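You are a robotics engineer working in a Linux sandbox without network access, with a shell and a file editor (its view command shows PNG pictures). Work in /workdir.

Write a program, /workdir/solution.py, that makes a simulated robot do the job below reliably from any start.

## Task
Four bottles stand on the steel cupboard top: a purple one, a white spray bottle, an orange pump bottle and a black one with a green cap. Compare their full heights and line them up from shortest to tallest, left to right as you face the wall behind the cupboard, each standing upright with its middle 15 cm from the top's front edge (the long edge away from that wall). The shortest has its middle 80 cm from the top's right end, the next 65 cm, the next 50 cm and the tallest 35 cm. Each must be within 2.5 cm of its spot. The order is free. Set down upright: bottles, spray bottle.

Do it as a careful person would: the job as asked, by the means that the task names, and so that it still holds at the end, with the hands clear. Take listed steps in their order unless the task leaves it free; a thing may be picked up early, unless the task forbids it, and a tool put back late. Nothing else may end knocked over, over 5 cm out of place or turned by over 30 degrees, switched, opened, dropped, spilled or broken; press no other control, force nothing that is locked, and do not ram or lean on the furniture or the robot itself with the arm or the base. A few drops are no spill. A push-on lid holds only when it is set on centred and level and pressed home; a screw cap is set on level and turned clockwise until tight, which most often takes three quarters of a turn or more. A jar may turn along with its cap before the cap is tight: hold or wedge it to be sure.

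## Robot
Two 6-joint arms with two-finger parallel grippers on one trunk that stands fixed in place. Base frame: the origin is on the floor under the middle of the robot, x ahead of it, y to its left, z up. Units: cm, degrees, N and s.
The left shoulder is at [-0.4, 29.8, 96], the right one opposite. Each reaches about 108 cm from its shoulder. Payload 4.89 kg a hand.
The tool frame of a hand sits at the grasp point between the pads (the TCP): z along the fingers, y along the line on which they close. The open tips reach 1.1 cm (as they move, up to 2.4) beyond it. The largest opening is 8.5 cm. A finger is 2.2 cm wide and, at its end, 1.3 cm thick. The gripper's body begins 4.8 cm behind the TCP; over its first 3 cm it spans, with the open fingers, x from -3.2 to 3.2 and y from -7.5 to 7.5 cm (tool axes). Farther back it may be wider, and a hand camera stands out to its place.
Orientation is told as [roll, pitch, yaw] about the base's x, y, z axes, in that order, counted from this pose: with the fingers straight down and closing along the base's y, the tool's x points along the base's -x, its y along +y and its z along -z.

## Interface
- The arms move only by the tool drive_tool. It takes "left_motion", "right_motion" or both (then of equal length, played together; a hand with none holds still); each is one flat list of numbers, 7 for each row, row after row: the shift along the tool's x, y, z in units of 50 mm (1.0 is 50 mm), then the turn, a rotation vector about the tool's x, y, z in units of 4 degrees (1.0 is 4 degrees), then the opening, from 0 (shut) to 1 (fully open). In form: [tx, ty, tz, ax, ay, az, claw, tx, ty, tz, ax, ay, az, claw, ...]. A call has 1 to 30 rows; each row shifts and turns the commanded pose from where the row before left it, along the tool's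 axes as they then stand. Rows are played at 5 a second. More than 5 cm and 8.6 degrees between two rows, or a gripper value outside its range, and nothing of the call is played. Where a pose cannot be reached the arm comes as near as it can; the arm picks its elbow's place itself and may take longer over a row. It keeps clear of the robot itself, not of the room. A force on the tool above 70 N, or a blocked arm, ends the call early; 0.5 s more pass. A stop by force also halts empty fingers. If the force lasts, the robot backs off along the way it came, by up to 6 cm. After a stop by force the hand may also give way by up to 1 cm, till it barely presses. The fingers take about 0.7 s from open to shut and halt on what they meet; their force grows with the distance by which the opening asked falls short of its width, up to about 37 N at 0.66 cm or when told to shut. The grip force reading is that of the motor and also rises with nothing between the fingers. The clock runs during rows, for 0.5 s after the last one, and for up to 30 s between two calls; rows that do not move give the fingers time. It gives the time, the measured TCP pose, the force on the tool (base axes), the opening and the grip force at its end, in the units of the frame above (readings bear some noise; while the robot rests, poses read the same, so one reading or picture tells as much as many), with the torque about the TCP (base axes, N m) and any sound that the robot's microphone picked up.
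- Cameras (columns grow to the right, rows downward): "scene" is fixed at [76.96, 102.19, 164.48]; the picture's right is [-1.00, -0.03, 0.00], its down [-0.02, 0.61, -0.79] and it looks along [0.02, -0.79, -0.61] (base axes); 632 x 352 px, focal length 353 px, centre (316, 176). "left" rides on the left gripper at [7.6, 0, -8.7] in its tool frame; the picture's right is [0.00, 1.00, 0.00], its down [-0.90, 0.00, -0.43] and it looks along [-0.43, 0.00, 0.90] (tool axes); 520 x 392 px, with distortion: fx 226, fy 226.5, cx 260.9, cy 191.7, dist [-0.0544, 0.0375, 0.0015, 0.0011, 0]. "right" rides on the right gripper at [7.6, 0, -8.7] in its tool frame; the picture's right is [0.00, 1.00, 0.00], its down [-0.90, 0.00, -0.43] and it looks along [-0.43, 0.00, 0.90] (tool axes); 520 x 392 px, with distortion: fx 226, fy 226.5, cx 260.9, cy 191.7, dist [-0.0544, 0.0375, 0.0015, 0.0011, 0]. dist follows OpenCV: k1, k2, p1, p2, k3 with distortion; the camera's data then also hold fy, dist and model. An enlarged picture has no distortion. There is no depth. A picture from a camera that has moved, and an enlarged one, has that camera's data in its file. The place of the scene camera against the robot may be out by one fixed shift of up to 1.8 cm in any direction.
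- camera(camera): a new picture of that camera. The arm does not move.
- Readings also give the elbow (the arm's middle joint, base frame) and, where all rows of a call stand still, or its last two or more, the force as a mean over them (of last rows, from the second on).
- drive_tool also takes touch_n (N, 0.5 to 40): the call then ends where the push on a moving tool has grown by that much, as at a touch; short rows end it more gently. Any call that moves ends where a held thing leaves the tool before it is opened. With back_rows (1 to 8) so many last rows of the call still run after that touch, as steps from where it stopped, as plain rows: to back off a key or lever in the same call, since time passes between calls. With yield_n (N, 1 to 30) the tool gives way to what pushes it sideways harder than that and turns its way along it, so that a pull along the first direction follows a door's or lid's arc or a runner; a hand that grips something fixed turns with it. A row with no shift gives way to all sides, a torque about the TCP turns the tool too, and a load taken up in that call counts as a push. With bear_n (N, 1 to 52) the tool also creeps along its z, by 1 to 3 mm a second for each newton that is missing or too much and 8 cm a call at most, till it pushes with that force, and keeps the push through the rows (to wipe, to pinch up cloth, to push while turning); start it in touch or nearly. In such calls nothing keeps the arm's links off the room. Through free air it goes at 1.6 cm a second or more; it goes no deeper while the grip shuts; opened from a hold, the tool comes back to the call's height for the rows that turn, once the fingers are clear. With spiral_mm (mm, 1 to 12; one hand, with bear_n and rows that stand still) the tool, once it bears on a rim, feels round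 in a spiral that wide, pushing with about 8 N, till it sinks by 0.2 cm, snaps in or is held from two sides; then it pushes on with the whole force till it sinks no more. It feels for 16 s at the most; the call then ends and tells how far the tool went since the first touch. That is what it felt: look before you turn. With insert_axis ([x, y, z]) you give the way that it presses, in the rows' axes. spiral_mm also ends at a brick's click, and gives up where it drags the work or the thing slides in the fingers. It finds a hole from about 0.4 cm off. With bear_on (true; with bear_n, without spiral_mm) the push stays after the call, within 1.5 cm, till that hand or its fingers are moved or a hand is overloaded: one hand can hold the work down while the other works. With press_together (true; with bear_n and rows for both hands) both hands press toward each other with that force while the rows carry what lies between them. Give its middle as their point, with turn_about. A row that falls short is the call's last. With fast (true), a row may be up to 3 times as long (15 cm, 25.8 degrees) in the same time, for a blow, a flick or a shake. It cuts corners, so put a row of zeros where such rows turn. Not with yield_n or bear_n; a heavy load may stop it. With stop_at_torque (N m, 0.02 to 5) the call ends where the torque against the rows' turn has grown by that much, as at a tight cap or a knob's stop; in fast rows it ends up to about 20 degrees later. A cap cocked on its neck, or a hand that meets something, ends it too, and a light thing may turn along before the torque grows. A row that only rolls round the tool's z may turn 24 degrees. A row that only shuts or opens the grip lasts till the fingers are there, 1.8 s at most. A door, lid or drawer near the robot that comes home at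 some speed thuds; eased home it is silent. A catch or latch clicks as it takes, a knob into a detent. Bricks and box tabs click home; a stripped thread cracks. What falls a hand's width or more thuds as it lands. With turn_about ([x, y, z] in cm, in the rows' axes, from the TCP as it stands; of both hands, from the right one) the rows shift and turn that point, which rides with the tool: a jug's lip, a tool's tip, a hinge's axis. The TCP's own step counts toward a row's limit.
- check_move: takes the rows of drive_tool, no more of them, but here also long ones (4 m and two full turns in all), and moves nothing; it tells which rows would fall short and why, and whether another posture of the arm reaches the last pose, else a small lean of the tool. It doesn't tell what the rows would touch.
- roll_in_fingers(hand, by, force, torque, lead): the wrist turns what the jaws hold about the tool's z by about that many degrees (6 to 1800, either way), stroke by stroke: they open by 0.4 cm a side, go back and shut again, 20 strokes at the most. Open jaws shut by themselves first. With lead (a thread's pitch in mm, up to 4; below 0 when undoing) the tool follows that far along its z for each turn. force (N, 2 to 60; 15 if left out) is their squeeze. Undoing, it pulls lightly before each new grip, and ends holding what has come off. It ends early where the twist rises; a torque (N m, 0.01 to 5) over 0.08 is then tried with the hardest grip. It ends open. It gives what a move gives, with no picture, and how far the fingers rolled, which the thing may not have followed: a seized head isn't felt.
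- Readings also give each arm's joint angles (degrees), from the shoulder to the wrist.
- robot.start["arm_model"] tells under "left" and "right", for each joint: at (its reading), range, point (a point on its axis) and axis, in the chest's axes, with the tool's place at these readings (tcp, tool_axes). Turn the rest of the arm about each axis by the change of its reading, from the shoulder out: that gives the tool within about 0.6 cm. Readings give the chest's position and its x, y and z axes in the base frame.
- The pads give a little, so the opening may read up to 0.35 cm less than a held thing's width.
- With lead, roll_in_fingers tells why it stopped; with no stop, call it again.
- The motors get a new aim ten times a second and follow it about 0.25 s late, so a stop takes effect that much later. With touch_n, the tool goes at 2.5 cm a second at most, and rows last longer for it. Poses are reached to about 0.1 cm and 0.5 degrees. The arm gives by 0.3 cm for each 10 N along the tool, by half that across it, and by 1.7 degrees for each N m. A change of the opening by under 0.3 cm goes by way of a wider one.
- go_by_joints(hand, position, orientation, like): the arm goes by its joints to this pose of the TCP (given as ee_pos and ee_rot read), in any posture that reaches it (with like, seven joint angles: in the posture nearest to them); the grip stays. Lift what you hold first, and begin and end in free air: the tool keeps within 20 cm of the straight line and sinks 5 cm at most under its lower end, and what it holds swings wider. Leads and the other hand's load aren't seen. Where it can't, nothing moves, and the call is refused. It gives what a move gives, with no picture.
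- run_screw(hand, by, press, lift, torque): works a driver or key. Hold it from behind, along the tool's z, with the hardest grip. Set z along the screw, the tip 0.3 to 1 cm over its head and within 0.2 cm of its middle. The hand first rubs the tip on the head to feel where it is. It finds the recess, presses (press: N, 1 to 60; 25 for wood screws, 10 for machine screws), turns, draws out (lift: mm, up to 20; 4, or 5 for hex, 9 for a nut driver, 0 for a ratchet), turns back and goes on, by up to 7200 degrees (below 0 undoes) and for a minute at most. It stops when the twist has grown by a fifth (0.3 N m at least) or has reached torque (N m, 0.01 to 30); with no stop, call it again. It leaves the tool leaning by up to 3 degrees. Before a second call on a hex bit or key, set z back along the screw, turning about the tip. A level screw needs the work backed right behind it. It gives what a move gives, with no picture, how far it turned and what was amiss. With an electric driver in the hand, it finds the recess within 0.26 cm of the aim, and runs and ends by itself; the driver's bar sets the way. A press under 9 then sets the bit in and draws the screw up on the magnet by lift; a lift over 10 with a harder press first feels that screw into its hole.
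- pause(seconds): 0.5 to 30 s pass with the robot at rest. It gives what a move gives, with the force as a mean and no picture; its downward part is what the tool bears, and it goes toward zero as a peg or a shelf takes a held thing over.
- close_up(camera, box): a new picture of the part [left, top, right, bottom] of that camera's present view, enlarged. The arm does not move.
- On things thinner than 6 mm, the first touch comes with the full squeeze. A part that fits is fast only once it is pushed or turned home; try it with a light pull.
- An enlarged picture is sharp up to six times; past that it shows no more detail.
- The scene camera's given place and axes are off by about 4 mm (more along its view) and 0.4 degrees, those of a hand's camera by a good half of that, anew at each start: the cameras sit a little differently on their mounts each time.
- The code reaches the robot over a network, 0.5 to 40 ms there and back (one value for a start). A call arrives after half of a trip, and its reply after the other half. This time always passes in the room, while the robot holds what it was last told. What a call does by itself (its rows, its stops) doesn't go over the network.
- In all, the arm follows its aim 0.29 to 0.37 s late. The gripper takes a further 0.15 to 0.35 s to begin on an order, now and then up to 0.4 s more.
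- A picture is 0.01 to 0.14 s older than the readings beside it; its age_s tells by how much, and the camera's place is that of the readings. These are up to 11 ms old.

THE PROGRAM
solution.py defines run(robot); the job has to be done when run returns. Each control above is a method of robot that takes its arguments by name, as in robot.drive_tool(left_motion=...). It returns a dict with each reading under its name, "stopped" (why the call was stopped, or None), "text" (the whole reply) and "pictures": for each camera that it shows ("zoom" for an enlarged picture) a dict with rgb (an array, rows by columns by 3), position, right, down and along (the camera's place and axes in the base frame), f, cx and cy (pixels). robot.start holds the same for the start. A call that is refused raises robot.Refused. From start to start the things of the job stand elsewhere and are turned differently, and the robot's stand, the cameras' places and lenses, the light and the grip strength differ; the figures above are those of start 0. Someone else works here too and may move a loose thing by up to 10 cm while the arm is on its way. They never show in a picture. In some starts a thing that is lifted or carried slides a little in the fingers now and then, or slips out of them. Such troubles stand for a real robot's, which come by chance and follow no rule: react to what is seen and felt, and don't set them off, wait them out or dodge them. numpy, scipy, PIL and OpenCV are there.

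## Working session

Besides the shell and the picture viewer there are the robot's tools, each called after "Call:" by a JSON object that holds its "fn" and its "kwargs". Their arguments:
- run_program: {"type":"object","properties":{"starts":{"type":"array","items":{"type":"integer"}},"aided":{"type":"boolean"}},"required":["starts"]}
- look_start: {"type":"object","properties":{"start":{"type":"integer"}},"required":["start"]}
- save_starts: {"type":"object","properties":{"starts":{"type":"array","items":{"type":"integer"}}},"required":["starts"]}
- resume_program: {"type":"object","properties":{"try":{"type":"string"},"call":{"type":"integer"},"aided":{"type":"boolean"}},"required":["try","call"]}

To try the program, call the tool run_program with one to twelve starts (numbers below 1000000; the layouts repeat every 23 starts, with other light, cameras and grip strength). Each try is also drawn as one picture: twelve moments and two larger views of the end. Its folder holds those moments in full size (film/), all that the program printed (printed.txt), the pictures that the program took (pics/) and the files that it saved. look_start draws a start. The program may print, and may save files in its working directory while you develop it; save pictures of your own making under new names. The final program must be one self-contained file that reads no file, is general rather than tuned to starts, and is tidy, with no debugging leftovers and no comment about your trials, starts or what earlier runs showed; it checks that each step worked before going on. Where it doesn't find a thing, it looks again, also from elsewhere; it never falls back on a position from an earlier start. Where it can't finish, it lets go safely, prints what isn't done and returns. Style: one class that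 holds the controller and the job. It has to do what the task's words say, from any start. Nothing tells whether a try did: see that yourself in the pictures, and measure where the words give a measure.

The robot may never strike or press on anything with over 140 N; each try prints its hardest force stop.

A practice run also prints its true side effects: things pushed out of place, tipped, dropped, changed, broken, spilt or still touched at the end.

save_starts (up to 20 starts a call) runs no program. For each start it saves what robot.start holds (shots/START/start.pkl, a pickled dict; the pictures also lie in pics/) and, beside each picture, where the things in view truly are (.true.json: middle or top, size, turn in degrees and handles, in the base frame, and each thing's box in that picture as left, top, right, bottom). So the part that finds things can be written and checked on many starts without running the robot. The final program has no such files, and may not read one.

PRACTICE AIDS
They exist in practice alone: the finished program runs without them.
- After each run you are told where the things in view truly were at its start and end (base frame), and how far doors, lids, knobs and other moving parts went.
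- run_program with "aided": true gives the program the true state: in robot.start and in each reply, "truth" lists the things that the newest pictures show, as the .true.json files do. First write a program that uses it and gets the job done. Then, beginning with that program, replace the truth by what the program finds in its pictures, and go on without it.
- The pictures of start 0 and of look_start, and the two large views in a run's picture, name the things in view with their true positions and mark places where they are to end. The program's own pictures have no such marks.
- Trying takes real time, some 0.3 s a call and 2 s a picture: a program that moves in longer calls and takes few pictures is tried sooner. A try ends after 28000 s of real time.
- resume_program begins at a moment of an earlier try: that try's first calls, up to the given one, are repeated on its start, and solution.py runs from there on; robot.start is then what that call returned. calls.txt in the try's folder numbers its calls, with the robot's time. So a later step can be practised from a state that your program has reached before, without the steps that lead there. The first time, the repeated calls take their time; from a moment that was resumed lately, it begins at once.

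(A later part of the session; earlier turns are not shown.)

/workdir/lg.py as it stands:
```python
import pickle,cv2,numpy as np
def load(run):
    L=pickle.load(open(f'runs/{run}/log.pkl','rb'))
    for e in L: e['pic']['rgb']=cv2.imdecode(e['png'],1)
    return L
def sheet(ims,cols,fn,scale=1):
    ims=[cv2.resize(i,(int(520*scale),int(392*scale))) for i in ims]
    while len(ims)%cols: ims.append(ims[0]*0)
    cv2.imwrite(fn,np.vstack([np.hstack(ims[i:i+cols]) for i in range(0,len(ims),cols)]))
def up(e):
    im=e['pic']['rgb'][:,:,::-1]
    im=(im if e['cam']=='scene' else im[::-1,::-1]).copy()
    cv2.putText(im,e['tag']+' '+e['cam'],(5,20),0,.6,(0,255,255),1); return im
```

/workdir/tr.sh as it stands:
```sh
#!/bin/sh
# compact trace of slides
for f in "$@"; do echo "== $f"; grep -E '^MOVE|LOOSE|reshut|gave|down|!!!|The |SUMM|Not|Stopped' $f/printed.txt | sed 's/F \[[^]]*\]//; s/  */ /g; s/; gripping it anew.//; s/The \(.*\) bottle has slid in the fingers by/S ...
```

Call:
{"fn": "run_program", "kwargs": {"starts": [14,3,16,505,606,707,808,909,1010,1111,1212,1313], "aided": true}}

```text
start 14: the program ran to its end; ended at 425 s after 270 calls; force stops 0; side effects: none; picture: runs/023_start14/film.png
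truly, at the start (base frame, cm): hand wash bottle middle [90.3, -38.5, 96.8], turned 90.0 degrees; steel cupboard top top [84.2, 10.0, 90.0], turned -90.0 degrees; black disinfectant bottle middle [71.8, -44.0, 99.5], turned -91.0 degrees; bathroom cleaner bottle middle [99.1, 14.5, 101.5], turned 90.0 degrees; spray bottle middle [99.2, -8.0, 103.5], turned 90.0 degrees; bottle cap middle [71.8, -44.0, 108.4], turned -91.0 degrees
truly, at the end (base frame, cm): hand wash bottle middle [68.6, 29.9, 96.8], turned 92.0 degrees; steel cupboard top top [84.2, 10.0, 90.0], turned -90.0 degrees; black disinfectant bottle middle [68.8, 15.1, 99.5], turned -91.0 degrees; bathroom cleaner bottle middle [69.0, 0.0, 101.5], turned 89.0 degrees; spray bottle middle [68.8, -15.3, 103.5], turned 90.0 degrees; spray bottle trigger middle [68.8, -18.9, 112.5], turned to -0.0 degrees (shut 0.0, open 20.0); bottle cap middle [68.8, 15.1, 108.4], turned -91.0 degrees; hand wash bottle pump middle [68.7, 28.9, 105.8], slid to -0.0 (shut 0.0, open 1.3); bottle cap middle [69.0, 0.0, 111.6], turned 89.0 degrees
truly, parts that move: hand wash bottle pump slides from 0 (shut) to 13 (open) mm: -0 at the start, -0 to -0 on the way, -0 at the end; spray bottle trigger turns from 0 (shut) to 20 (open) degrees: -0 at the start, -0 to -0 on the way, -0 at the end; right steel cupboard sliding door slides from 0 (shut) to 440 (open) mm: 0 at the start, 0 to 0 on the way, 0 at the end; left steel cupboard sliding door slides from 0 (shut) to 440 (open) mm: 0 at the start, 0 to 0 on the way, 0 at the end

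start 3: the program ran to its end; ended at 563 s after 366 calls; force stops 0; side effects: none; picture: runs/023_start3/film.png
truly, at the start (base frame, cm): hand wash bottle middle [88.3, -20.0, 96.8], turned 90.0 degrees; steel cupboard top top [84.2, 0.0, 90.0], turned -90.0 degrees; black disinfectant bottle middle [71.4, -29.0, 99.5], turned -64.0 degrees; bathroom cleaner bottle middle [85.8, 0.1, 101.5], turned 90.0 degrees; spray bottle middle [103.6, -4.5, 103.5], turned 90.0 degrees; bottle cap middle [71.4, -29.0, 108.4], turned -64.0 degrees
truly, at the end (base frame, cm): hand wash bottle middle [69.0, 20.3, 96.8], turned 89.0 degrees; steel cupboard top top [84.2, 0.0, 90.0], turned -90.0 degrees; black disinfectant bottle middle [69.1, 5.4, 99.5], turned -64.0 degrees; bathroom cleaner bottle middle [69.3, -9.7, 101.5], turned 91.0 degrees; spray bottle middle [68.7, -24.7, 103.5], turned 72.0 degrees; spray bottle trigger middle [67.6, -28.2, 112.5], turned to -0.0 degrees (shut 0.0, open 20.0); bottle cap middle [69.3, -9.7, 111.6], turned 91.0 degrees; hand wash bottle pump middle [69.0, 19.3, 105.8], slid to -0.0 (shut 0.0, open 1.3); bottle cap middle [69.1, 5.4, 108.4], turned -64.0 degrees
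truly, parts that move: hand wash bottle pump slides from 0 (shut) to 13 (open) mm: -0 at the start, -0 to -0 on the way, -0 at the end; spray bottle trigger turns from 0 (shut) to 20 (open) degrees: -0 at the start, -0 to -0 on the way, -0 at the end; left steel cupboard sliding door slides from 0 (shut) to 440 (open) mm: 0 at the start, 0 to 0 on the way, 0 at the end

start 16: the program ran to its end; ended at 425 s after 268 calls; force stops 0; side effects: none; picture: runs/023_start16/film.png
truly, at the start (base frame, cm): hand wash bottle middle [81.8, -22.0, 96.8], turned 90.0 degrees; steel cupboard top top [89.2, 0.0, 90.0], turned -90.0 degrees; black disinfectant bottle middle [98.8, -8.2, 99.5], turned -66.0 degrees; bathroom cleaner bottle middle [103.0, 36.2, 101.5], turned 90.0 degrees; spray bottle middle [96.1, 30.0, 103.5], turned 90.0 degrees
truly, at the end (base frame, cm): hand wash bottle middle [74.0, 19.9, 96.8], turned 86.0 degrees; steel cupboard top top [89.2, 0.0, 90.0], turned -90.0 degrees; black disinfectant bottle middle [74.0, 4.8, 99.5], turned -66.0 degrees; bathroom cleaner bottle middle [74.1, -10.1, 101.5], turned 90.0 degrees; spray bottle middle [74.0, -25.1, 103.5], turned 90.0 degrees; spray bottle trigger middle [74.0, -28.8, 112.5], turned to -0.0 degrees (shut 0.0, open 20.0); bottle cap middle [74.1, -10.1, 111.6], turned 90.0 degrees; hand wash bottle pump middle [74.0, 18.9, 105.8], slid to -0.0 (shut 0.0, open 1.3); bottle cap middle [74.0, 4.8, 108.4], turned -66.0 degrees
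truly, parts that move: hand wash bottle pump slides from 0 (shut) to 13 (open) mm: -0 at the start, -0 to -0 on the way, -0 at the end; spray bottle trigger turns from 0 (shut) to 20 (open) degrees: -0 at the start, -0 to -0 on the way, -0 at the end; right steel cupboard sliding door slides from 0 (shut) to 440 (open) mm: 0 at the start, 0 to 0 on the way, 0 at the end; left steel cupboard sliding door slides from 0 (shut) to 440 (open) mm: 0 at the start, 0 to 0 on the way, 0 at the end

start 505: the program ran to its end; ended at 442 s after 279 calls; force stops 0; side effects: none; picture: runs/023_start505/film.png
truly, at the start (base frame, cm): hand wash bottle middle [99.1, 11.3, 96.8], turned 90.0 degrees; steel cupboard top top [89.2, 5.0, 90.0], turned -90.0 degrees; black disinfectant bottle middle [94.2, -24.1, 99.5], turned -139.0 degrees; bathroom cleaner bottle middle [75.8, 37.5, 101.5], turned 90.0 degrees; spray bottle middle [107.1, 15.7, 103.5], turned 90.0 degrees; bottle cap middle [75.8, 37.5, 111.6], turned 90.0 degrees
truly, at the end (base frame, cm): hand wash bottle middle [74.0, 25.2, 96.8], turned 90.0 degrees; steel cupboard top top [89.2, 5.0, 90.0], turned -90.0 degrees; black disinfectant bottle middle [73.8, 10.1, 99.5], turned -138.0 degrees; bathroom cleaner bottle middle [74.4, -5.0, 101.5], turned 90.0 degrees; spray bottle middle [74.2, -20.0, 103.5], turned 90.0 degrees; spray bottle trigger middle [74.2, -23.6, 112.5], turned to -0.0 degrees (shut 0.0, open 20.0); hand wash bottle pump middle [74.0, 24.2, 105.8], slid to -0.0 (shut 0.0, open 1.3); bottle cap middle [73.8, 10.1, 108.4], turned -138.0 degrees; bottle cap middle [74.4, -5.0, 111.6], turned 90.0 degrees
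truly, parts that move: hand wash bottle pump slides from 0 (shut) to 13 (open) mm: -0 at the start, -0 to -0 on the way, -0 at the end; spray bottle trigger turns from 0 (shut) to 20 (open) degrees: -0 at the start, -0 to -0 on the way, -0 at the end; left steel cupboard sliding door slides from 0 (shut) to 440 (open) mm: 0 at the start, 0 to 0 on the way, 0 at the end

start 606: the program ran to its end; ended at 398 s after 254 calls; force stops 0; side effects: none; picture: runs/023_start606/film.png
truly, at the start (base frame, cm): hand wash bottle middle [74.8, 0.2, 96.8], turned 90.0 degrees; steel cupboard top top [84.2, 0.0, 90.0], turned -90.0 degrees; black disinfectant bottle middle [81.0, -23.6, 99.5], turned 60.0 degrees; bathroom cleaner bottle middle [85.2, 55.8, 101.5], turned 90.0 degrees; spray bottle middle [99.3, 33.8, 103.5], turned 90.0 degrees; hand wash bottle pump middle [74.8, -0.8, 105.8], slid to -0.0 (shut 0.0, open 1.3)
truly, at the end (base frame, cm): hand wash bottle middle [69.1, 20.1, 96.8], turned 91.0 degrees; steel cupboard top top [84.2, 0.0, 90.0], turned -90.0 degrees; black disinfectant bottle middle [68.8, 4.9, 99.5], turned 60.0 degrees; bathroom cleaner bottle middle [68.8, -10.1, 101.5], turned 90.0 degrees; spray bottle middle [68.7, -25.3, 103.5], turned 90.0 degrees; spray bottle trigger middle [68.7, -29.0, 112.5], turned to -0.0 degrees (shut 0.0, open 20.0); bottle cap middle [68.8, -10.1, 111.6], turned 90.0 degrees; hand wash bottle pump middle [69.2, 19.1, 105.8], slid to -0.0 (shut 0.0, open 1.3); bottle cap middle [68.8, 4.9, 108.4], turned 60.0 degrees
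truly, parts that move: hand wash bottle pump slides from 0 (shut) to 13 (open) mm: -0 at the start, -0 to -0 on the way, -0 at the end; spray bottle trigger turns from 0 (shut) to 20 (open) degrees: -0 at the start, -0 to -0 on the way, -0 at the end; left steel cupboard sliding door slides from 0 (shut) to 440 (open) mm: 0 at the start, 0 to 0 on the way, 0 at the end

start 707: the program ran to its end; ended at 544 s after 340 calls; force stops 0; side effects: none; picture: runs/023_start707/film.png
truly, at the start (base frame, cm): hand wash bottle middle [91.9, -3.5, 96.8], turned 90.0 degrees; steel cupboard top top [84.2, 0.0, 90.0], turned -90.0 degrees; black disinfectant bottle middle [70.3, -34.5, 99.5], turned -80.0 degrees; bathroom cleaner bottle middle [66.6, 44.1, 101.5], turned 90.0 degrees; spray bottle middle [60.7, -1.9, 103.5], turned 90.0 degrees; spray bottle trigger middle [60.7, -5.5, 112.5], turned to -0.0 degrees (shut 0.0, open 20.0); bottle cap middle [70.3, -34.5, 108.4], turned -80.0 degrees; bottle cap middle [66.6, 44.1, 111.6], turned 90.0 degrees
truly, at the end (base frame, cm): hand wash bottle middle [69.2, 19.7, 96.8], turned 93.0 degrees; steel cupboard top top [84.2, 0.0, 90.0], turned -90.0 degrees; black disinfectant bottle middle [68.9, 4.7, 99.5], turned -79.0 degrees; bathroom cleaner bottle middle [69.6, -10.3, 101.5], turned 90.0 degrees; spray bottle middle [69.5, -25.7, 103.5], turned 90.0 degrees; spray bottle trigger middle [69.5, -29.4, 112.5], turned to -0.0 degrees (shut 0.0, open 20.0); bottle cap middle [69.6, -10.3, 111.6], turned 90.0 degrees; hand wash bottle pump middle [69.3, 18.7, 105.8], slid to -0.0 (shut 0.0, open 1.3); bottle cap middle [68.9, 4.7, 108.4], turned -79.0 degrees
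truly, parts that move: spray bottle trigger turns from 0 (shut) to 20 (open) degrees: -0 at the start, -0 to -0 on the way, -0 at the end; hand wash bottle pump slides from 0 (shut) to 13 (open) mm: -0 at the start, -0 to -0 on the way, -0 at the end; left steel cupboard sliding door slides from 0 (shut) to 440 (open) mm: 0 at the start, 0 to 0 on the way, 0 at the end

start 808: the program ran to its end; ended at 478 s after 302 calls; force stops 0; side effects: none; picture: runs/023_start808/film.png
truly, at the start (base frame, cm): hand wash bottle middle [88.3, -20.0, 96.8], turned 90.0 degrees; steel cupboard top top [84.2, 0.0, 90.0], turned -90.0 degrees; black disinfectant bottle middle [71.4, -29.0, 99.5], turned -64.0 degrees; bathroom cleaner bottle middle [85.8, 0.1, 101.5], turned 90.0 degrees; spray bottle middle [103.6, -4.5, 103.5], turned 90.0 degrees; bottle cap middle [71.4, -29.0, 108.4], turned -64.0 degrees; bottle cap middle [85.8, 0.1, 111.6], turned 90.0 degrees
truly, at the end (base frame, cm): hand wash bottle middle [69.0, 20.1, 96.8], turned 90.0 degrees; steel cupboard top top [84.2, 0.0, 90.0], turned -90.0 degrees; black disinfectant bottle middle [69.1, 5.0, 99.5], turned -64.0 degrees; bathroom cleaner bottle middle [69.1, -9.9, 101.5], turned 91.0 degrees; spray bottle middle [68.7, -25.3, 103.5], turned 80.0 degrees; spray bottle trigger middle [68.0, -28.9, 112.5], turned to -0.0 degrees (shut 0.0, open 20.0); bottle cap middle [69.1, -9.9, 111.6], turned 91.0 degrees; hand wash bottle pump middle [69.0, 19.1, 105.8], slid to -0.0 (shut 0.0, open 1.3); bottle cap middle [69.1, 5.0, 108.4], turned -64.0 degrees
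truly, parts that move: hand wash bottle pump slides from 0 (shut) to 13 (open) mm: -0 at the start, -0 to -0 on the way, -0 at the end; spray bottle trigger turns from 0 (shut) to 20 (open) degrees: -0 at the start, -0 to -0 on the way, -0 at the end; left steel cupboard sliding door slides from 0 (shut) to 440 (open) mm: 0 at the start, 0 to 0 on the way, 0 at the end

start 909: the program ran to its end; ended at 414 s after 258 calls; force stops 0; side effects: none; picture: runs/023_start909/film.png
truly, at the start (base frame, cm): hand wash bottle middle [90.8, -1.6, 96.8], turned 90.0 degrees; steel cupboard top top [84.2, 0.0, 90.0], turned -90.0 degrees; black disinfectant bottle middle [73.5, -37.3, 99.5], turned -114.0 degrees; bathroom cleaner bottle middle [76.6, 32.0, 101.5], turned 90.0 degrees; spray bottle middle [103.1, 16.7, 103.5], turned 90.0 degrees; bottle cap middle [76.6, 32.0, 111.6], turned 90.0 degrees; bottle cap middle [73.5, -37.3, 108.4], turned -114.0 degrees
truly, at the end (base frame, cm): hand wash bottle middle [69.2, 19.9, 96.8], turned 91.0 degrees; steel cupboard top top [84.2, 0.0, 90.0], turned -90.0 degrees; black disinfectant bottle middle [68.8, 5.0, 99.5], turned -113.0 degrees; bathroom cleaner bottle middle [69.1, -10.2, 101.5], turned 90.0 degrees; spray bottle middle [68.6, -25.1, 103.5], turned 100.0 degrees; spray bottle trigger middle [69.2, -28.7, 112.5], turned to -0.0 degrees (shut 0.0, open 20.0); bottle cap middle [69.1, -10.2, 111.6], turned 90.0 degrees; hand wash bottle pump middle [69.2, 18.9, 105.8], slid to -0.0 (shut 0.0, open 1.3); bottle cap middle [68.8, 5.0, 108.4], turned -113.0 degrees
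truly, parts that move: hand wash bottle pump slides from 0 (shut) to 13 (open) mm: -0 at the start, -0 to -0 on the way, -0 at the end; spray bottle trigger turns from 0 (shut) to 20 (open) degrees: -0 at the start, -0 to -0 on the way, -0 at the end; left steel cupboard sliding door slides from 0 (shut) to 440 (open) mm: 0 at the start, 0 to 0 on the way, 0 at the end

start 1010: the program ran to its end; ended at 538 s after 337 calls; force stops 0; side effects: none; picture: runs/023_start1010/film.png
truly, at the start (base frame, cm): hand wash bottle middle [74.5, 12.0, 96.8], turned 90.0 degrees; steel cupboard top top [84.2, 0.0, 90.0], turned -90.0 degrees; black disinfectant bottle middle [73.5, -23.5, 99.5], turned -162.0 degrees; bathroom cleaner bottle middle [81.9, 35.7, 101.5], turned 90.0 degrees; spray bottle middle [101.3, 12.8, 103.5], turned 90.0 degrees; hand wash bottle pump middle [74.5, 11.0, 105.8], slid to -0.0 (shut 0.0, open 1.3); bottle cap middle [81.9, 35.7, 111.6], turned 90.0 degrees; bottle cap middle [73.5, -23.5, 108.4], turned -162.0 degrees
truly, at the end (base frame, cm): hand wash bottle middle [69.0, 19.7, 96.8], turned 90.0 degrees; steel cupboard top top [84.2, 0.0, 90.0], turned -90.0 degrees; black disinfectant bottle middle [68.8, 5.0, 99.5], turned -162.0 degrees; bathroom cleaner bottle middle [69.0, -10.3, 101.5], turned 90.0 degrees; spray bottle middle [68.8, -25.4, 103.5], turned 98.0 degrees; spray bottle trigger middle [69.3, -29.0, 112.5], turned to -0.0 degrees (shut 0.0, open 20.0); bottle cap middle [69.0, -10.3, 111.6], turned 90.0 degrees; hand wash bottle pump middle [69.0, 18.7, 105.8], slid to -0.0 (shut 0.0, open 1.3); bottle cap middle [68.8, 5.0, 108.4], turned -162.0 degrees
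truly, parts that move: hand wash bottle pump slides from 0 (shut) to 13 (open) mm: -0 at the start, -0 to -0 on the way, -0 at the end; spray bottle trigger turns from 0 (shut) to 20 (open) degrees: -0 at the start, -0 to -0 on the way, -0 at the end; left steel cupboard sliding door slides from 0 (shut) to 440 (open) mm: 0 at the start, 0 to 0 on the way, 0 at the end

start 1111: the program ran to its end; ended at 579 s after 380 calls; force stops 0; side effects: none; picture: runs/023_start1111/film.png
truly, at the start (base frame, cm): hand wash bottle middle [82.3, 2.5, 96.8], turned 90.0 degrees; steel cupboard top top [84.2, 10.0, 90.0], turned -90.0 degrees; black disinfectant bottle middle [73.9, -12.0, 99.5], turned -99.0 degrees; bathroom cleaner bottle middle [108.7, 51.0, 101.5], turned 90.0 degrees; spray bottle middle [107.9, 18.5, 103.5], turned 90.0 degrees; bottle cap middle [73.9, -12.0, 108.4], turned -99.0 degrees
truly, at the end (base frame, cm): hand wash bottle middle [68.4, 30.0, 96.8], turned 91.0 degrees; steel cupboard top top [84.2, 10.0, 90.0], turned -90.0 degrees; black disinfectant bottle middle [68.3, 15.0, 99.5], turned -100.0 degrees; bathroom cleaner bottle middle [68.9, 0.0, 101.5], turned 81.0 degrees; spray bottle middle [68.4, -15.1, 103.5], turned 87.0 degrees; spray bottle trigger middle [68.2, -18.8, 112.5], turned to -0.0 degrees (shut 0.0, open 20.0); bottle cap middle [68.3, 15.0, 108.4], turned -100.0 degrees; hand wash bottle pump middle [68.4, 29.0, 105.8], slid to -0.0 (shut 0.0, open 1.3); bottle cap middle [68.9, 0.0, 111.6], turned 81.0 degrees
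truly, parts that move: hand wash bottle pump slides from 0 (shut) to 13 (open) mm: -0 at the start, -0 to -0 on the way, -0 at the end; spray bottle trigger turns from 0 (shut) to 20 (open) degrees: -0 at the start, -0 to -0 on the way, -0 at the end; left steel cupboard sliding door slides from 0 (shut) to 440 (open) mm: 0 at the start, 0 to 0 on the way, 0 at the end

start 1212: the program ran to its end; ended at 442 s after 282 calls; force stops 0; side effects: none; picture: runs/023_start1212/film.png
truly, at the start (base frame, cm): hand wash bottle middle [81.8, -22.0, 96.8], turned 90.0 degrees; steel cupboard top top [89.2, 0.0, 90.0], turned -90.0 degrees; black disinfectant bottle middle [98.8, -8.2, 99.5], turned -66.0 degrees; bathroom cleaner bottle middle [103.0, 36.2, 101.5], turned 90.0 degrees; spray bottle middle [96.1, 30.0, 103.5], turned 90.0 degrees; hand wash bottle pump middle [81.8, -23.0, 105.8], slid to -0.0 (shut 0.0, open 1.3)
truly, at the end (base frame, cm): hand wash bottle middle [73.2, 19.9, 96.8], turned 87.0 degrees; steel cupboard top top [89.2, 0.0, 90.0], turned -90.0 degrees; black disinfectant bottle middle [74.0, 4.9, 99.5], turned -66.0 degrees; bathroom cleaner bottle middle [74.2, -10.2, 101.5], turned 89.0 degrees; spray bottle middle [73.9, -25.3, 103.5], turned 90.0 degrees; spray bottle trigger middle [73.9, -28.9, 112.5], turned to -0.0 degrees (shut 0.0, open 20.0); bottle cap middle [74.2, -10.2, 111.6], turned 89.0 degrees; hand wash bottle pump middle [73.1, 18.9, 105.8], slid to -0.0 (shut 0.0, open 1.3); bottle cap middle [74.0, 4.9, 108.4], turned -66.0 degrees
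truly, parts that move: hand wash bottle pump slides from 0 (shut) to 13 (open) mm: -0 at the start, -0 to -0 on the way, -0 at the end; spray bottle trigger turns from 0 (shut) to 20 (open) degrees: -0 at the start, -0 to -0 on the way, -0 at the end; left steel cupboard sliding door slides from 0 (shut) to 440 (open) mm: 0 at the start, 0 to 0 on the way, 0 at the end

start 1313: the program ran to its end; ended at 511 s after 319 calls; force stops 0; side effects: none; picture: runs/023_start1313/film.png
truly, at the start (base frame, cm): hand wash bottle middle [101.6, -19.6, 96.8], turned 90.0 degrees; steel cupboard top top [84.2, 5.0, 90.0], turned -90.0 degrees; black disinfectant bottle middle [81.5, -15.6, 99.5], turned 72.0 degrees; bathroom cleaner bottle middle [85.0, 36.8, 101.5], turned 90.0 degrees; spray bottle middle [89.0, 8.4, 103.5], turned 90.0 degrees; bottle cap middle [85.0, 36.8, 111.6], turned 90.0 degrees; bottle cap middle [81.5, -15.6, 108.4], turned 72.0 degrees
truly, at the end (base frame, cm): hand wash bottle middle [69.2, 24.8, 96.8], turned 82.0 degrees; steel cupboard top top [84.2, 5.0, 90.0], turned -90.0 degrees; black disinfectant bottle middle [69.0, 10.1, 99.5], turned 73.0 degrees; bathroom cleaner bottle middle [69.4, -5.0, 101.5], turned 90.0 degrees; spray bottle middle [69.2, -20.5, 103.5], turned 91.0 degrees; spray bottle trigger middle [69.2, -24.2, 112.5], turned to -0.0 degrees (shut 0.0, open 20.0); hand wash bottle pump middle [69.0, 23.9, 105.8], slid to -0.0 (shut 0.0, open 1.3); bottle cap middle [69.0, 10.1, 108.4], turned 73.0 degrees; bottle cap middle [69.4, -5.0, 111.6], turned 90.0 degrees
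truly, parts that move: hand wash bottle pump slides from 0 (shut) to 13 (open) mm: -0 at the start, -0 to -0 on the way, -0 at the end; spray bottle trigger turns from 0 (shut) to 20 (open) degrees: -0 at the start, -0 to -0 on the way, -0 at the end; right steel cupboard sliding door slides from 0 (shut) to 440 (open) mm: 0 at the start, 0 to 0 on the way, 0 at the end; left steel cupboard sliding door slides from 0 (shut) to 440 (open) mm: 0 at the start, 0 to 0 on the way, 0 at the end
```

```bash
cd /workdir; ./tr.sh runs/023_start* | sed 's/ g0.0(t0)//g; s/The bottles stand in their row. SUMMARY//; s/\[.pumpe.*//' | grep -E '==|SLID|!!!|seems|slipped|Not|Stop' | cut -c1-200
```

```text
== runs/023_start1010
MOVE t=274.1 spray left 3 -30.0 22 dNone The spray bottle has slipped out of the fingers.
MOVE t=358.1 spray left 3 -30.0 22 d0.63 g0.3(t0) SLID 0.6 cm d0.87 SLID 0.9 cm d-0.03  t 538.1 pics 132 
== runs/023_start1111
MOVE t=128.9 pump right 38 10.0 22 d1.52 SLID 1.5 cm d0.18 g0.3(t0)
MOVE t=242.5 spray left 3 -30.0 9. d0.29 g0.3(t0) g0.3(t0) SLID 0.3 cm d0.72 g0.3(t0) SLID 0.7 cm d0.08
MOVE t=415.4 purple left 32 0.0 22 d1.57 SLID 1.6 cm d0.04
== runs/023_start1212
MOVE t=125.9 pump right 38 0.0 22. d0.91 g0.3(t0) SLID 0.9 cm d0.06
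MOVE t=342.9 purple left 45 0.0 22 d0.41 SLID 0.4 cm d0.06  t 442.4 pics 118 
== runs/023_start1313
MOVE t=34.4 pump right 38 30.0 22. d1.23 SLID 1.2 cm d0.15 g0.3(t0)
MOVE t=181.7 spray right 3 0.0 22. dNone The spray bottle has slipped out of the fingers.
== runs/023_start14
MOVE t=298.8 pump right 38 10.0 22 d1.64 g0.3(t0) SLID 1.6 cm d0.36  t 424.9 pics 112 
== runs/023_start16
MOVE t=131.7 pump left 38 0.0 22.0 d1.54 SLID 1.5 cm d0.3
== runs/023_start3
MOVE t=311.1 spray right 3 10.0 22 d1.83 SLID 1.8 cm  sight 0.0 e(-0.7 0.7 11) shift 1.9 p 0.12 c 0.01 pro 8891 !!! NONE d0.03 g0.3(t0)
== runs/023_start505
MOVE t=34.0 black right 32 0.0 22. d1.51 g0.3(t0) SLID 1.5 cm d0.02
MOVE t=353.3 pump left 38 -30.0 22 d1.62 SLID 1.6 cm d0.0  t 442.0 pics 114 
== runs/023_start606
== runs/023_start707
MOVE t=33.7 pump left 38 -30.0 22. The spray bottle seems to have been moved. d-0.01 g0.3(t0)
MOVE t=120.6 pump left 38 -30.0 22 d1.63 g0.3(t0) SLID 1.6 cm d0.1
== runs/023_start808
== runs/023_start909
```

```bash
cd /workdir && for s in 1010 1313; do grep -B3 -A3 'slipped' runs/023_start$s/printed.txt | cut -c1-170; echo; done; grep -B7 -A8 'NONE' runs/023_start3/printed.txt | cut -c1-170; python3 - <<'E'
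from lg import *
for r in ('023_start1010','023_start1313'):
    L=load(r)
    for i,e in enumerate(L[:-1]):
        if e['tag']=='carry:spray' and L[i+1]['tag']=='survey':
            print(r,np.round(e['pose'][e['cam']],1),e['truth']['spray bottle']['centre'],'->',L[i+1]['truth']['spray bottle']['centre'],L[i+1]['truth']['spray bottle']['yaw'],L[i+1]['places']['spray'])
E
```

```text
   hang -0.3 gap 3.06 Fz 2.2 true 0.0 e(0.3 0.1 -3)
   hang -0.1 gap 3.06 Fz -8.1 true 0.2 e(0.2 0.1 -3)
   down None [98.1 16.8] t 318.5
The spray bottle has slipped out of the fingers.
  locate 2 ['purplee(-0.2 -0.2 0)', 'blacke(-0.1 -0.2 0)', 'spraye(-0.0 -0.1 -3)', 'pumpe(-0.1 -0.2 -3)', 'sponge[105.6  56.9 -78.7]']
  locate 6 ['purplee(-0.1 -0.2 -0)', 'blacke(-0.1 -0.2 0)', 'spraye(-0.2 -0.1 -2)', 'pumpe(-0.1 -0.3 -2)', 'sponge[105.4  57.  -86.8]']
MOVE t=358.1 spray left 3 -30.0 22.0 cost 161 [100.6  14.8  -6. ] -> [ 69.  -25.2 -20. ]

   hang -0.1 gap 3.08 Fz 0.5 true 0.0 e(0.2 0.2 -2)
   hang 0.2 gap 3.08 Fz -8.5 true 0.2 e(0.1 0.3 -2)
   down None [83.8  3.3] t 230.4
The spray bottle has slipped out of the fingers.
  locate 2 ['purplee(-0.1 -0.1 -1)', 'blacke(0.1 -0.1 0)', 'spraye(-0.1 0.1 -0)', 'pumpe(-0.1 -0.1 -2)', 'sponge[105.7  37.9 -80.3]']
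  locate 6 ['purplee(-0.1 -0.1 -2)', 'blacke(0.1 -0.1 0)', 'spraye(-0.2 0.1 1)', 'pumpe(-0.1 -0.1 -3)', 'sponge[105.6  37.6 -82.9]']
MOVE t=269.5 black left 32 0.0 22.0 cost 32 [ 81.5 -15.7   0. ] -> [69.3 10.   0. ]

   sight 0.0 e(0.5 0.5 3) shift 0.3 p 0.12 c 0.01 pro 8891 
   hang -0.2 gap 3.05 Fz -0.5 true 0.0 e(0.3 0.3 3)
   hang -0.1 gap 3.05 Fz -7.5 true 0.1 e(0.3 0.4 3)
   down 1.83 [102.5  -4.9] t 354.0
   gave 0.0 z 20.6 gap 3.74 F [-0.3, -0.2, 0.6] | rel [2.2 0.1] foot 0.0 tilt 0 yaw 82
   gave 0.0 z 17.7 gap 6.41 F [-0.4, -0.4, 0.6] | rel [2.2 0.2] foot 0.0 tilt 0 yaw 82
The spray bottle has slid in the fingers by 1.8 cm; gripping it anew.
   sight 0.0 e(-0.7 0.7 11) shift 1.9 p 0.12 c 0.01 pro 8891 !!! NONE
   hang 2.6 gap 3.15 Fz 0.8 true 0.0 e(-2.3 -0.2 11)
   hang 2.7 gap 3.11 Fz -7.1 true 0.1 e(-2.3 -0.1 11)
   hang 2.5 gap 3.11 Fz -7.7 true 0.0 e(-2.2 -0.0 11)
   hang 2.5 gap 3.05 Fz -8.2 true 0.0 e(-2.2 0.1 10)
   down 0.03 [ 69.3 -24.8] t 394.3
   gave 0.0 z 18.8 gap 3.84 F [0.7, 0.4, -0.2] | rel [ 2.1 -0.1] foot 0.0 tilt 0 yaw 72
   gave 0.3 z 17.7 gap 6.40 F [-0.1, 0.6, 0.8] | rel [2.  0.1] foot 0.0 tilt 0 yaw 72
   sight 15.0 e(0.3 0.2 -2) shift 2.4 p 0.87 c 0.02 pro 14361 
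023_start1010 [101.5  12.8 110.3   3.  -30.    0. ] [101.3, 12.7, 104.9] -> [100.8, 14.9, 103.5] 86.0 (98.12416069591556, 16.750434020397073, np.float64(-2.68946424374996))
023_start1313 [ 89.2   8.6 110.3   3.    0.    0. ] [89.1, 8.3, 104.8] -> [85.8, 3.1, 103.5] 89.0 (83.8368495315807, 3.3228987756526926, np.float64(-2.330309579494133))
```

```bash
cd /workdir && python3 - <<'E'
import re,glob,numpy as np
for f in sorted(glob.glob('runs/023_*/printed.txt')):
    F=np.array([eval(m) for m in re.findall(r'gave \S+ .*? F (\[.*?\])',open(f).read())])
    print(f[9:-12],len(F),F.mean(0).round(2),F.std(0).round(2),end=' | ')
print()
E
grep -l 'locate 10' runs/0{13,14,16,17,22,23}_*/printed.txt; grep -h STOCK runs/023*/printed.txt | cut -c1-75; grep -h Heights runs/023*/printed.txt | tr -d 'a-z:,H' | tr '\n' ';'
```

```text
start1010 12 [-0.1   0.02  0.02] [0.35 0.42 0.39] | start1111 18 [ 0.02 -0.04  0.03] [0.42 0.28 0.51] | start1212 12 [-0.03 -0.06 -0.06] [0.41 0.34 0.45] | start1313 10 [0.06 0.04 0.09] [0.47 0.29 0.39] | start14 10 [-0.06 -0.12 -0.03] [0.45 0.21 0.55] | start16 10 [ 0.26 -0.04 -0.31] [0.49 0.36 0.36] | start3 14 [ 0.12 -0.08  0.22] [0.49 0.43 0.6 ] | start505 12 [-0.08  0.08 -0.1 ] [0.58 0.32 0.53] | start606 8 [ 0.09 -0.03 -0.09] [0.57 0.23 0.59] | start707 14 [0.12 0.09 0.11] [0.42 0.31 0.59] | start808 10 [ 0.01 -0.13  0.01] [0.31 0.25 0.26] | start909 8 [ 0.03 -0.05 -0.29] [0.68 0.48 0.66] | 
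STOCK top 90.0 corner [ 54.  -60.2] [ 0.  -0.2] ang -0.00 120.0 {'left': [-
STOCK top 90.0 corner [ 53.8 -50. ] [-0.2  0. ] ang -0.00 119.5 {'left': [0
STOCK top 90.0 corner [ 59.3 -60.1] [ 0.3 -0.1] ang 0.25 119.75 {'left': [-
STOCK top 90.0 corner [ 54.3 -55. ] [0.3 0. ] ang -0.00 119.75 {'left': [-0
STOCK top 90.0 corner [ 54. -50.] [0. 0.] ang -0.00 119.5 {'left': [-0.08, 
STOCK top 90.0 corner [ 59.3 -60.1] [ 0.3 -0.1] ang 0.25 120.0 {'left': [0.
STOCK top 90.0 corner [ 54.3 -59.8] [0.3 0.2] ang -0.00 119.75 {'left': [-0
STOCK top 90.0 corner [ 59.3 -55. ] [0.3 0. ] ang -0.00 120.0 {'left': [-0.
STOCK top 90.0 corner [ 54. -60.] [0. 0.] ang -0.00 120.0 {'left': [-0.06, 
STOCK top 90.0 corner [ 54.6 -60.4] [ 0.6 -0.4] ang 0.25 120.25 {'left': [-
STOCK top 90.0 corner [ 54. -60.] [0. 0.] ang -0.00 120.0 {'left': [-0.24, 
STOCK top 90.0 corner [ 54.3 -60.2] [ 0.3 -0.2] ang 0.25 120.0 {'left': [0.
  16.5   19.4   23.0   27.0 ;  16.4   19.1   22.7   26.5 ;  16.4   19.0   23.0   26.7 ;  16.5   19.2   23.2   26.9 ;  16.3   18.8   23.0   26.6 ;  16.4   18.8   22.4   26.5 ;  16.4   19.3   23.3   26.9 ;  16.7   19.1   23.2   26.9 ;  16.5   19.0   23.1   26.8 ;  16.4   19.3   23.2   26.8 ;  16.3   19.2   23.2   26.8 ;  16.4   19.3   23.0   26.7 ;
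```

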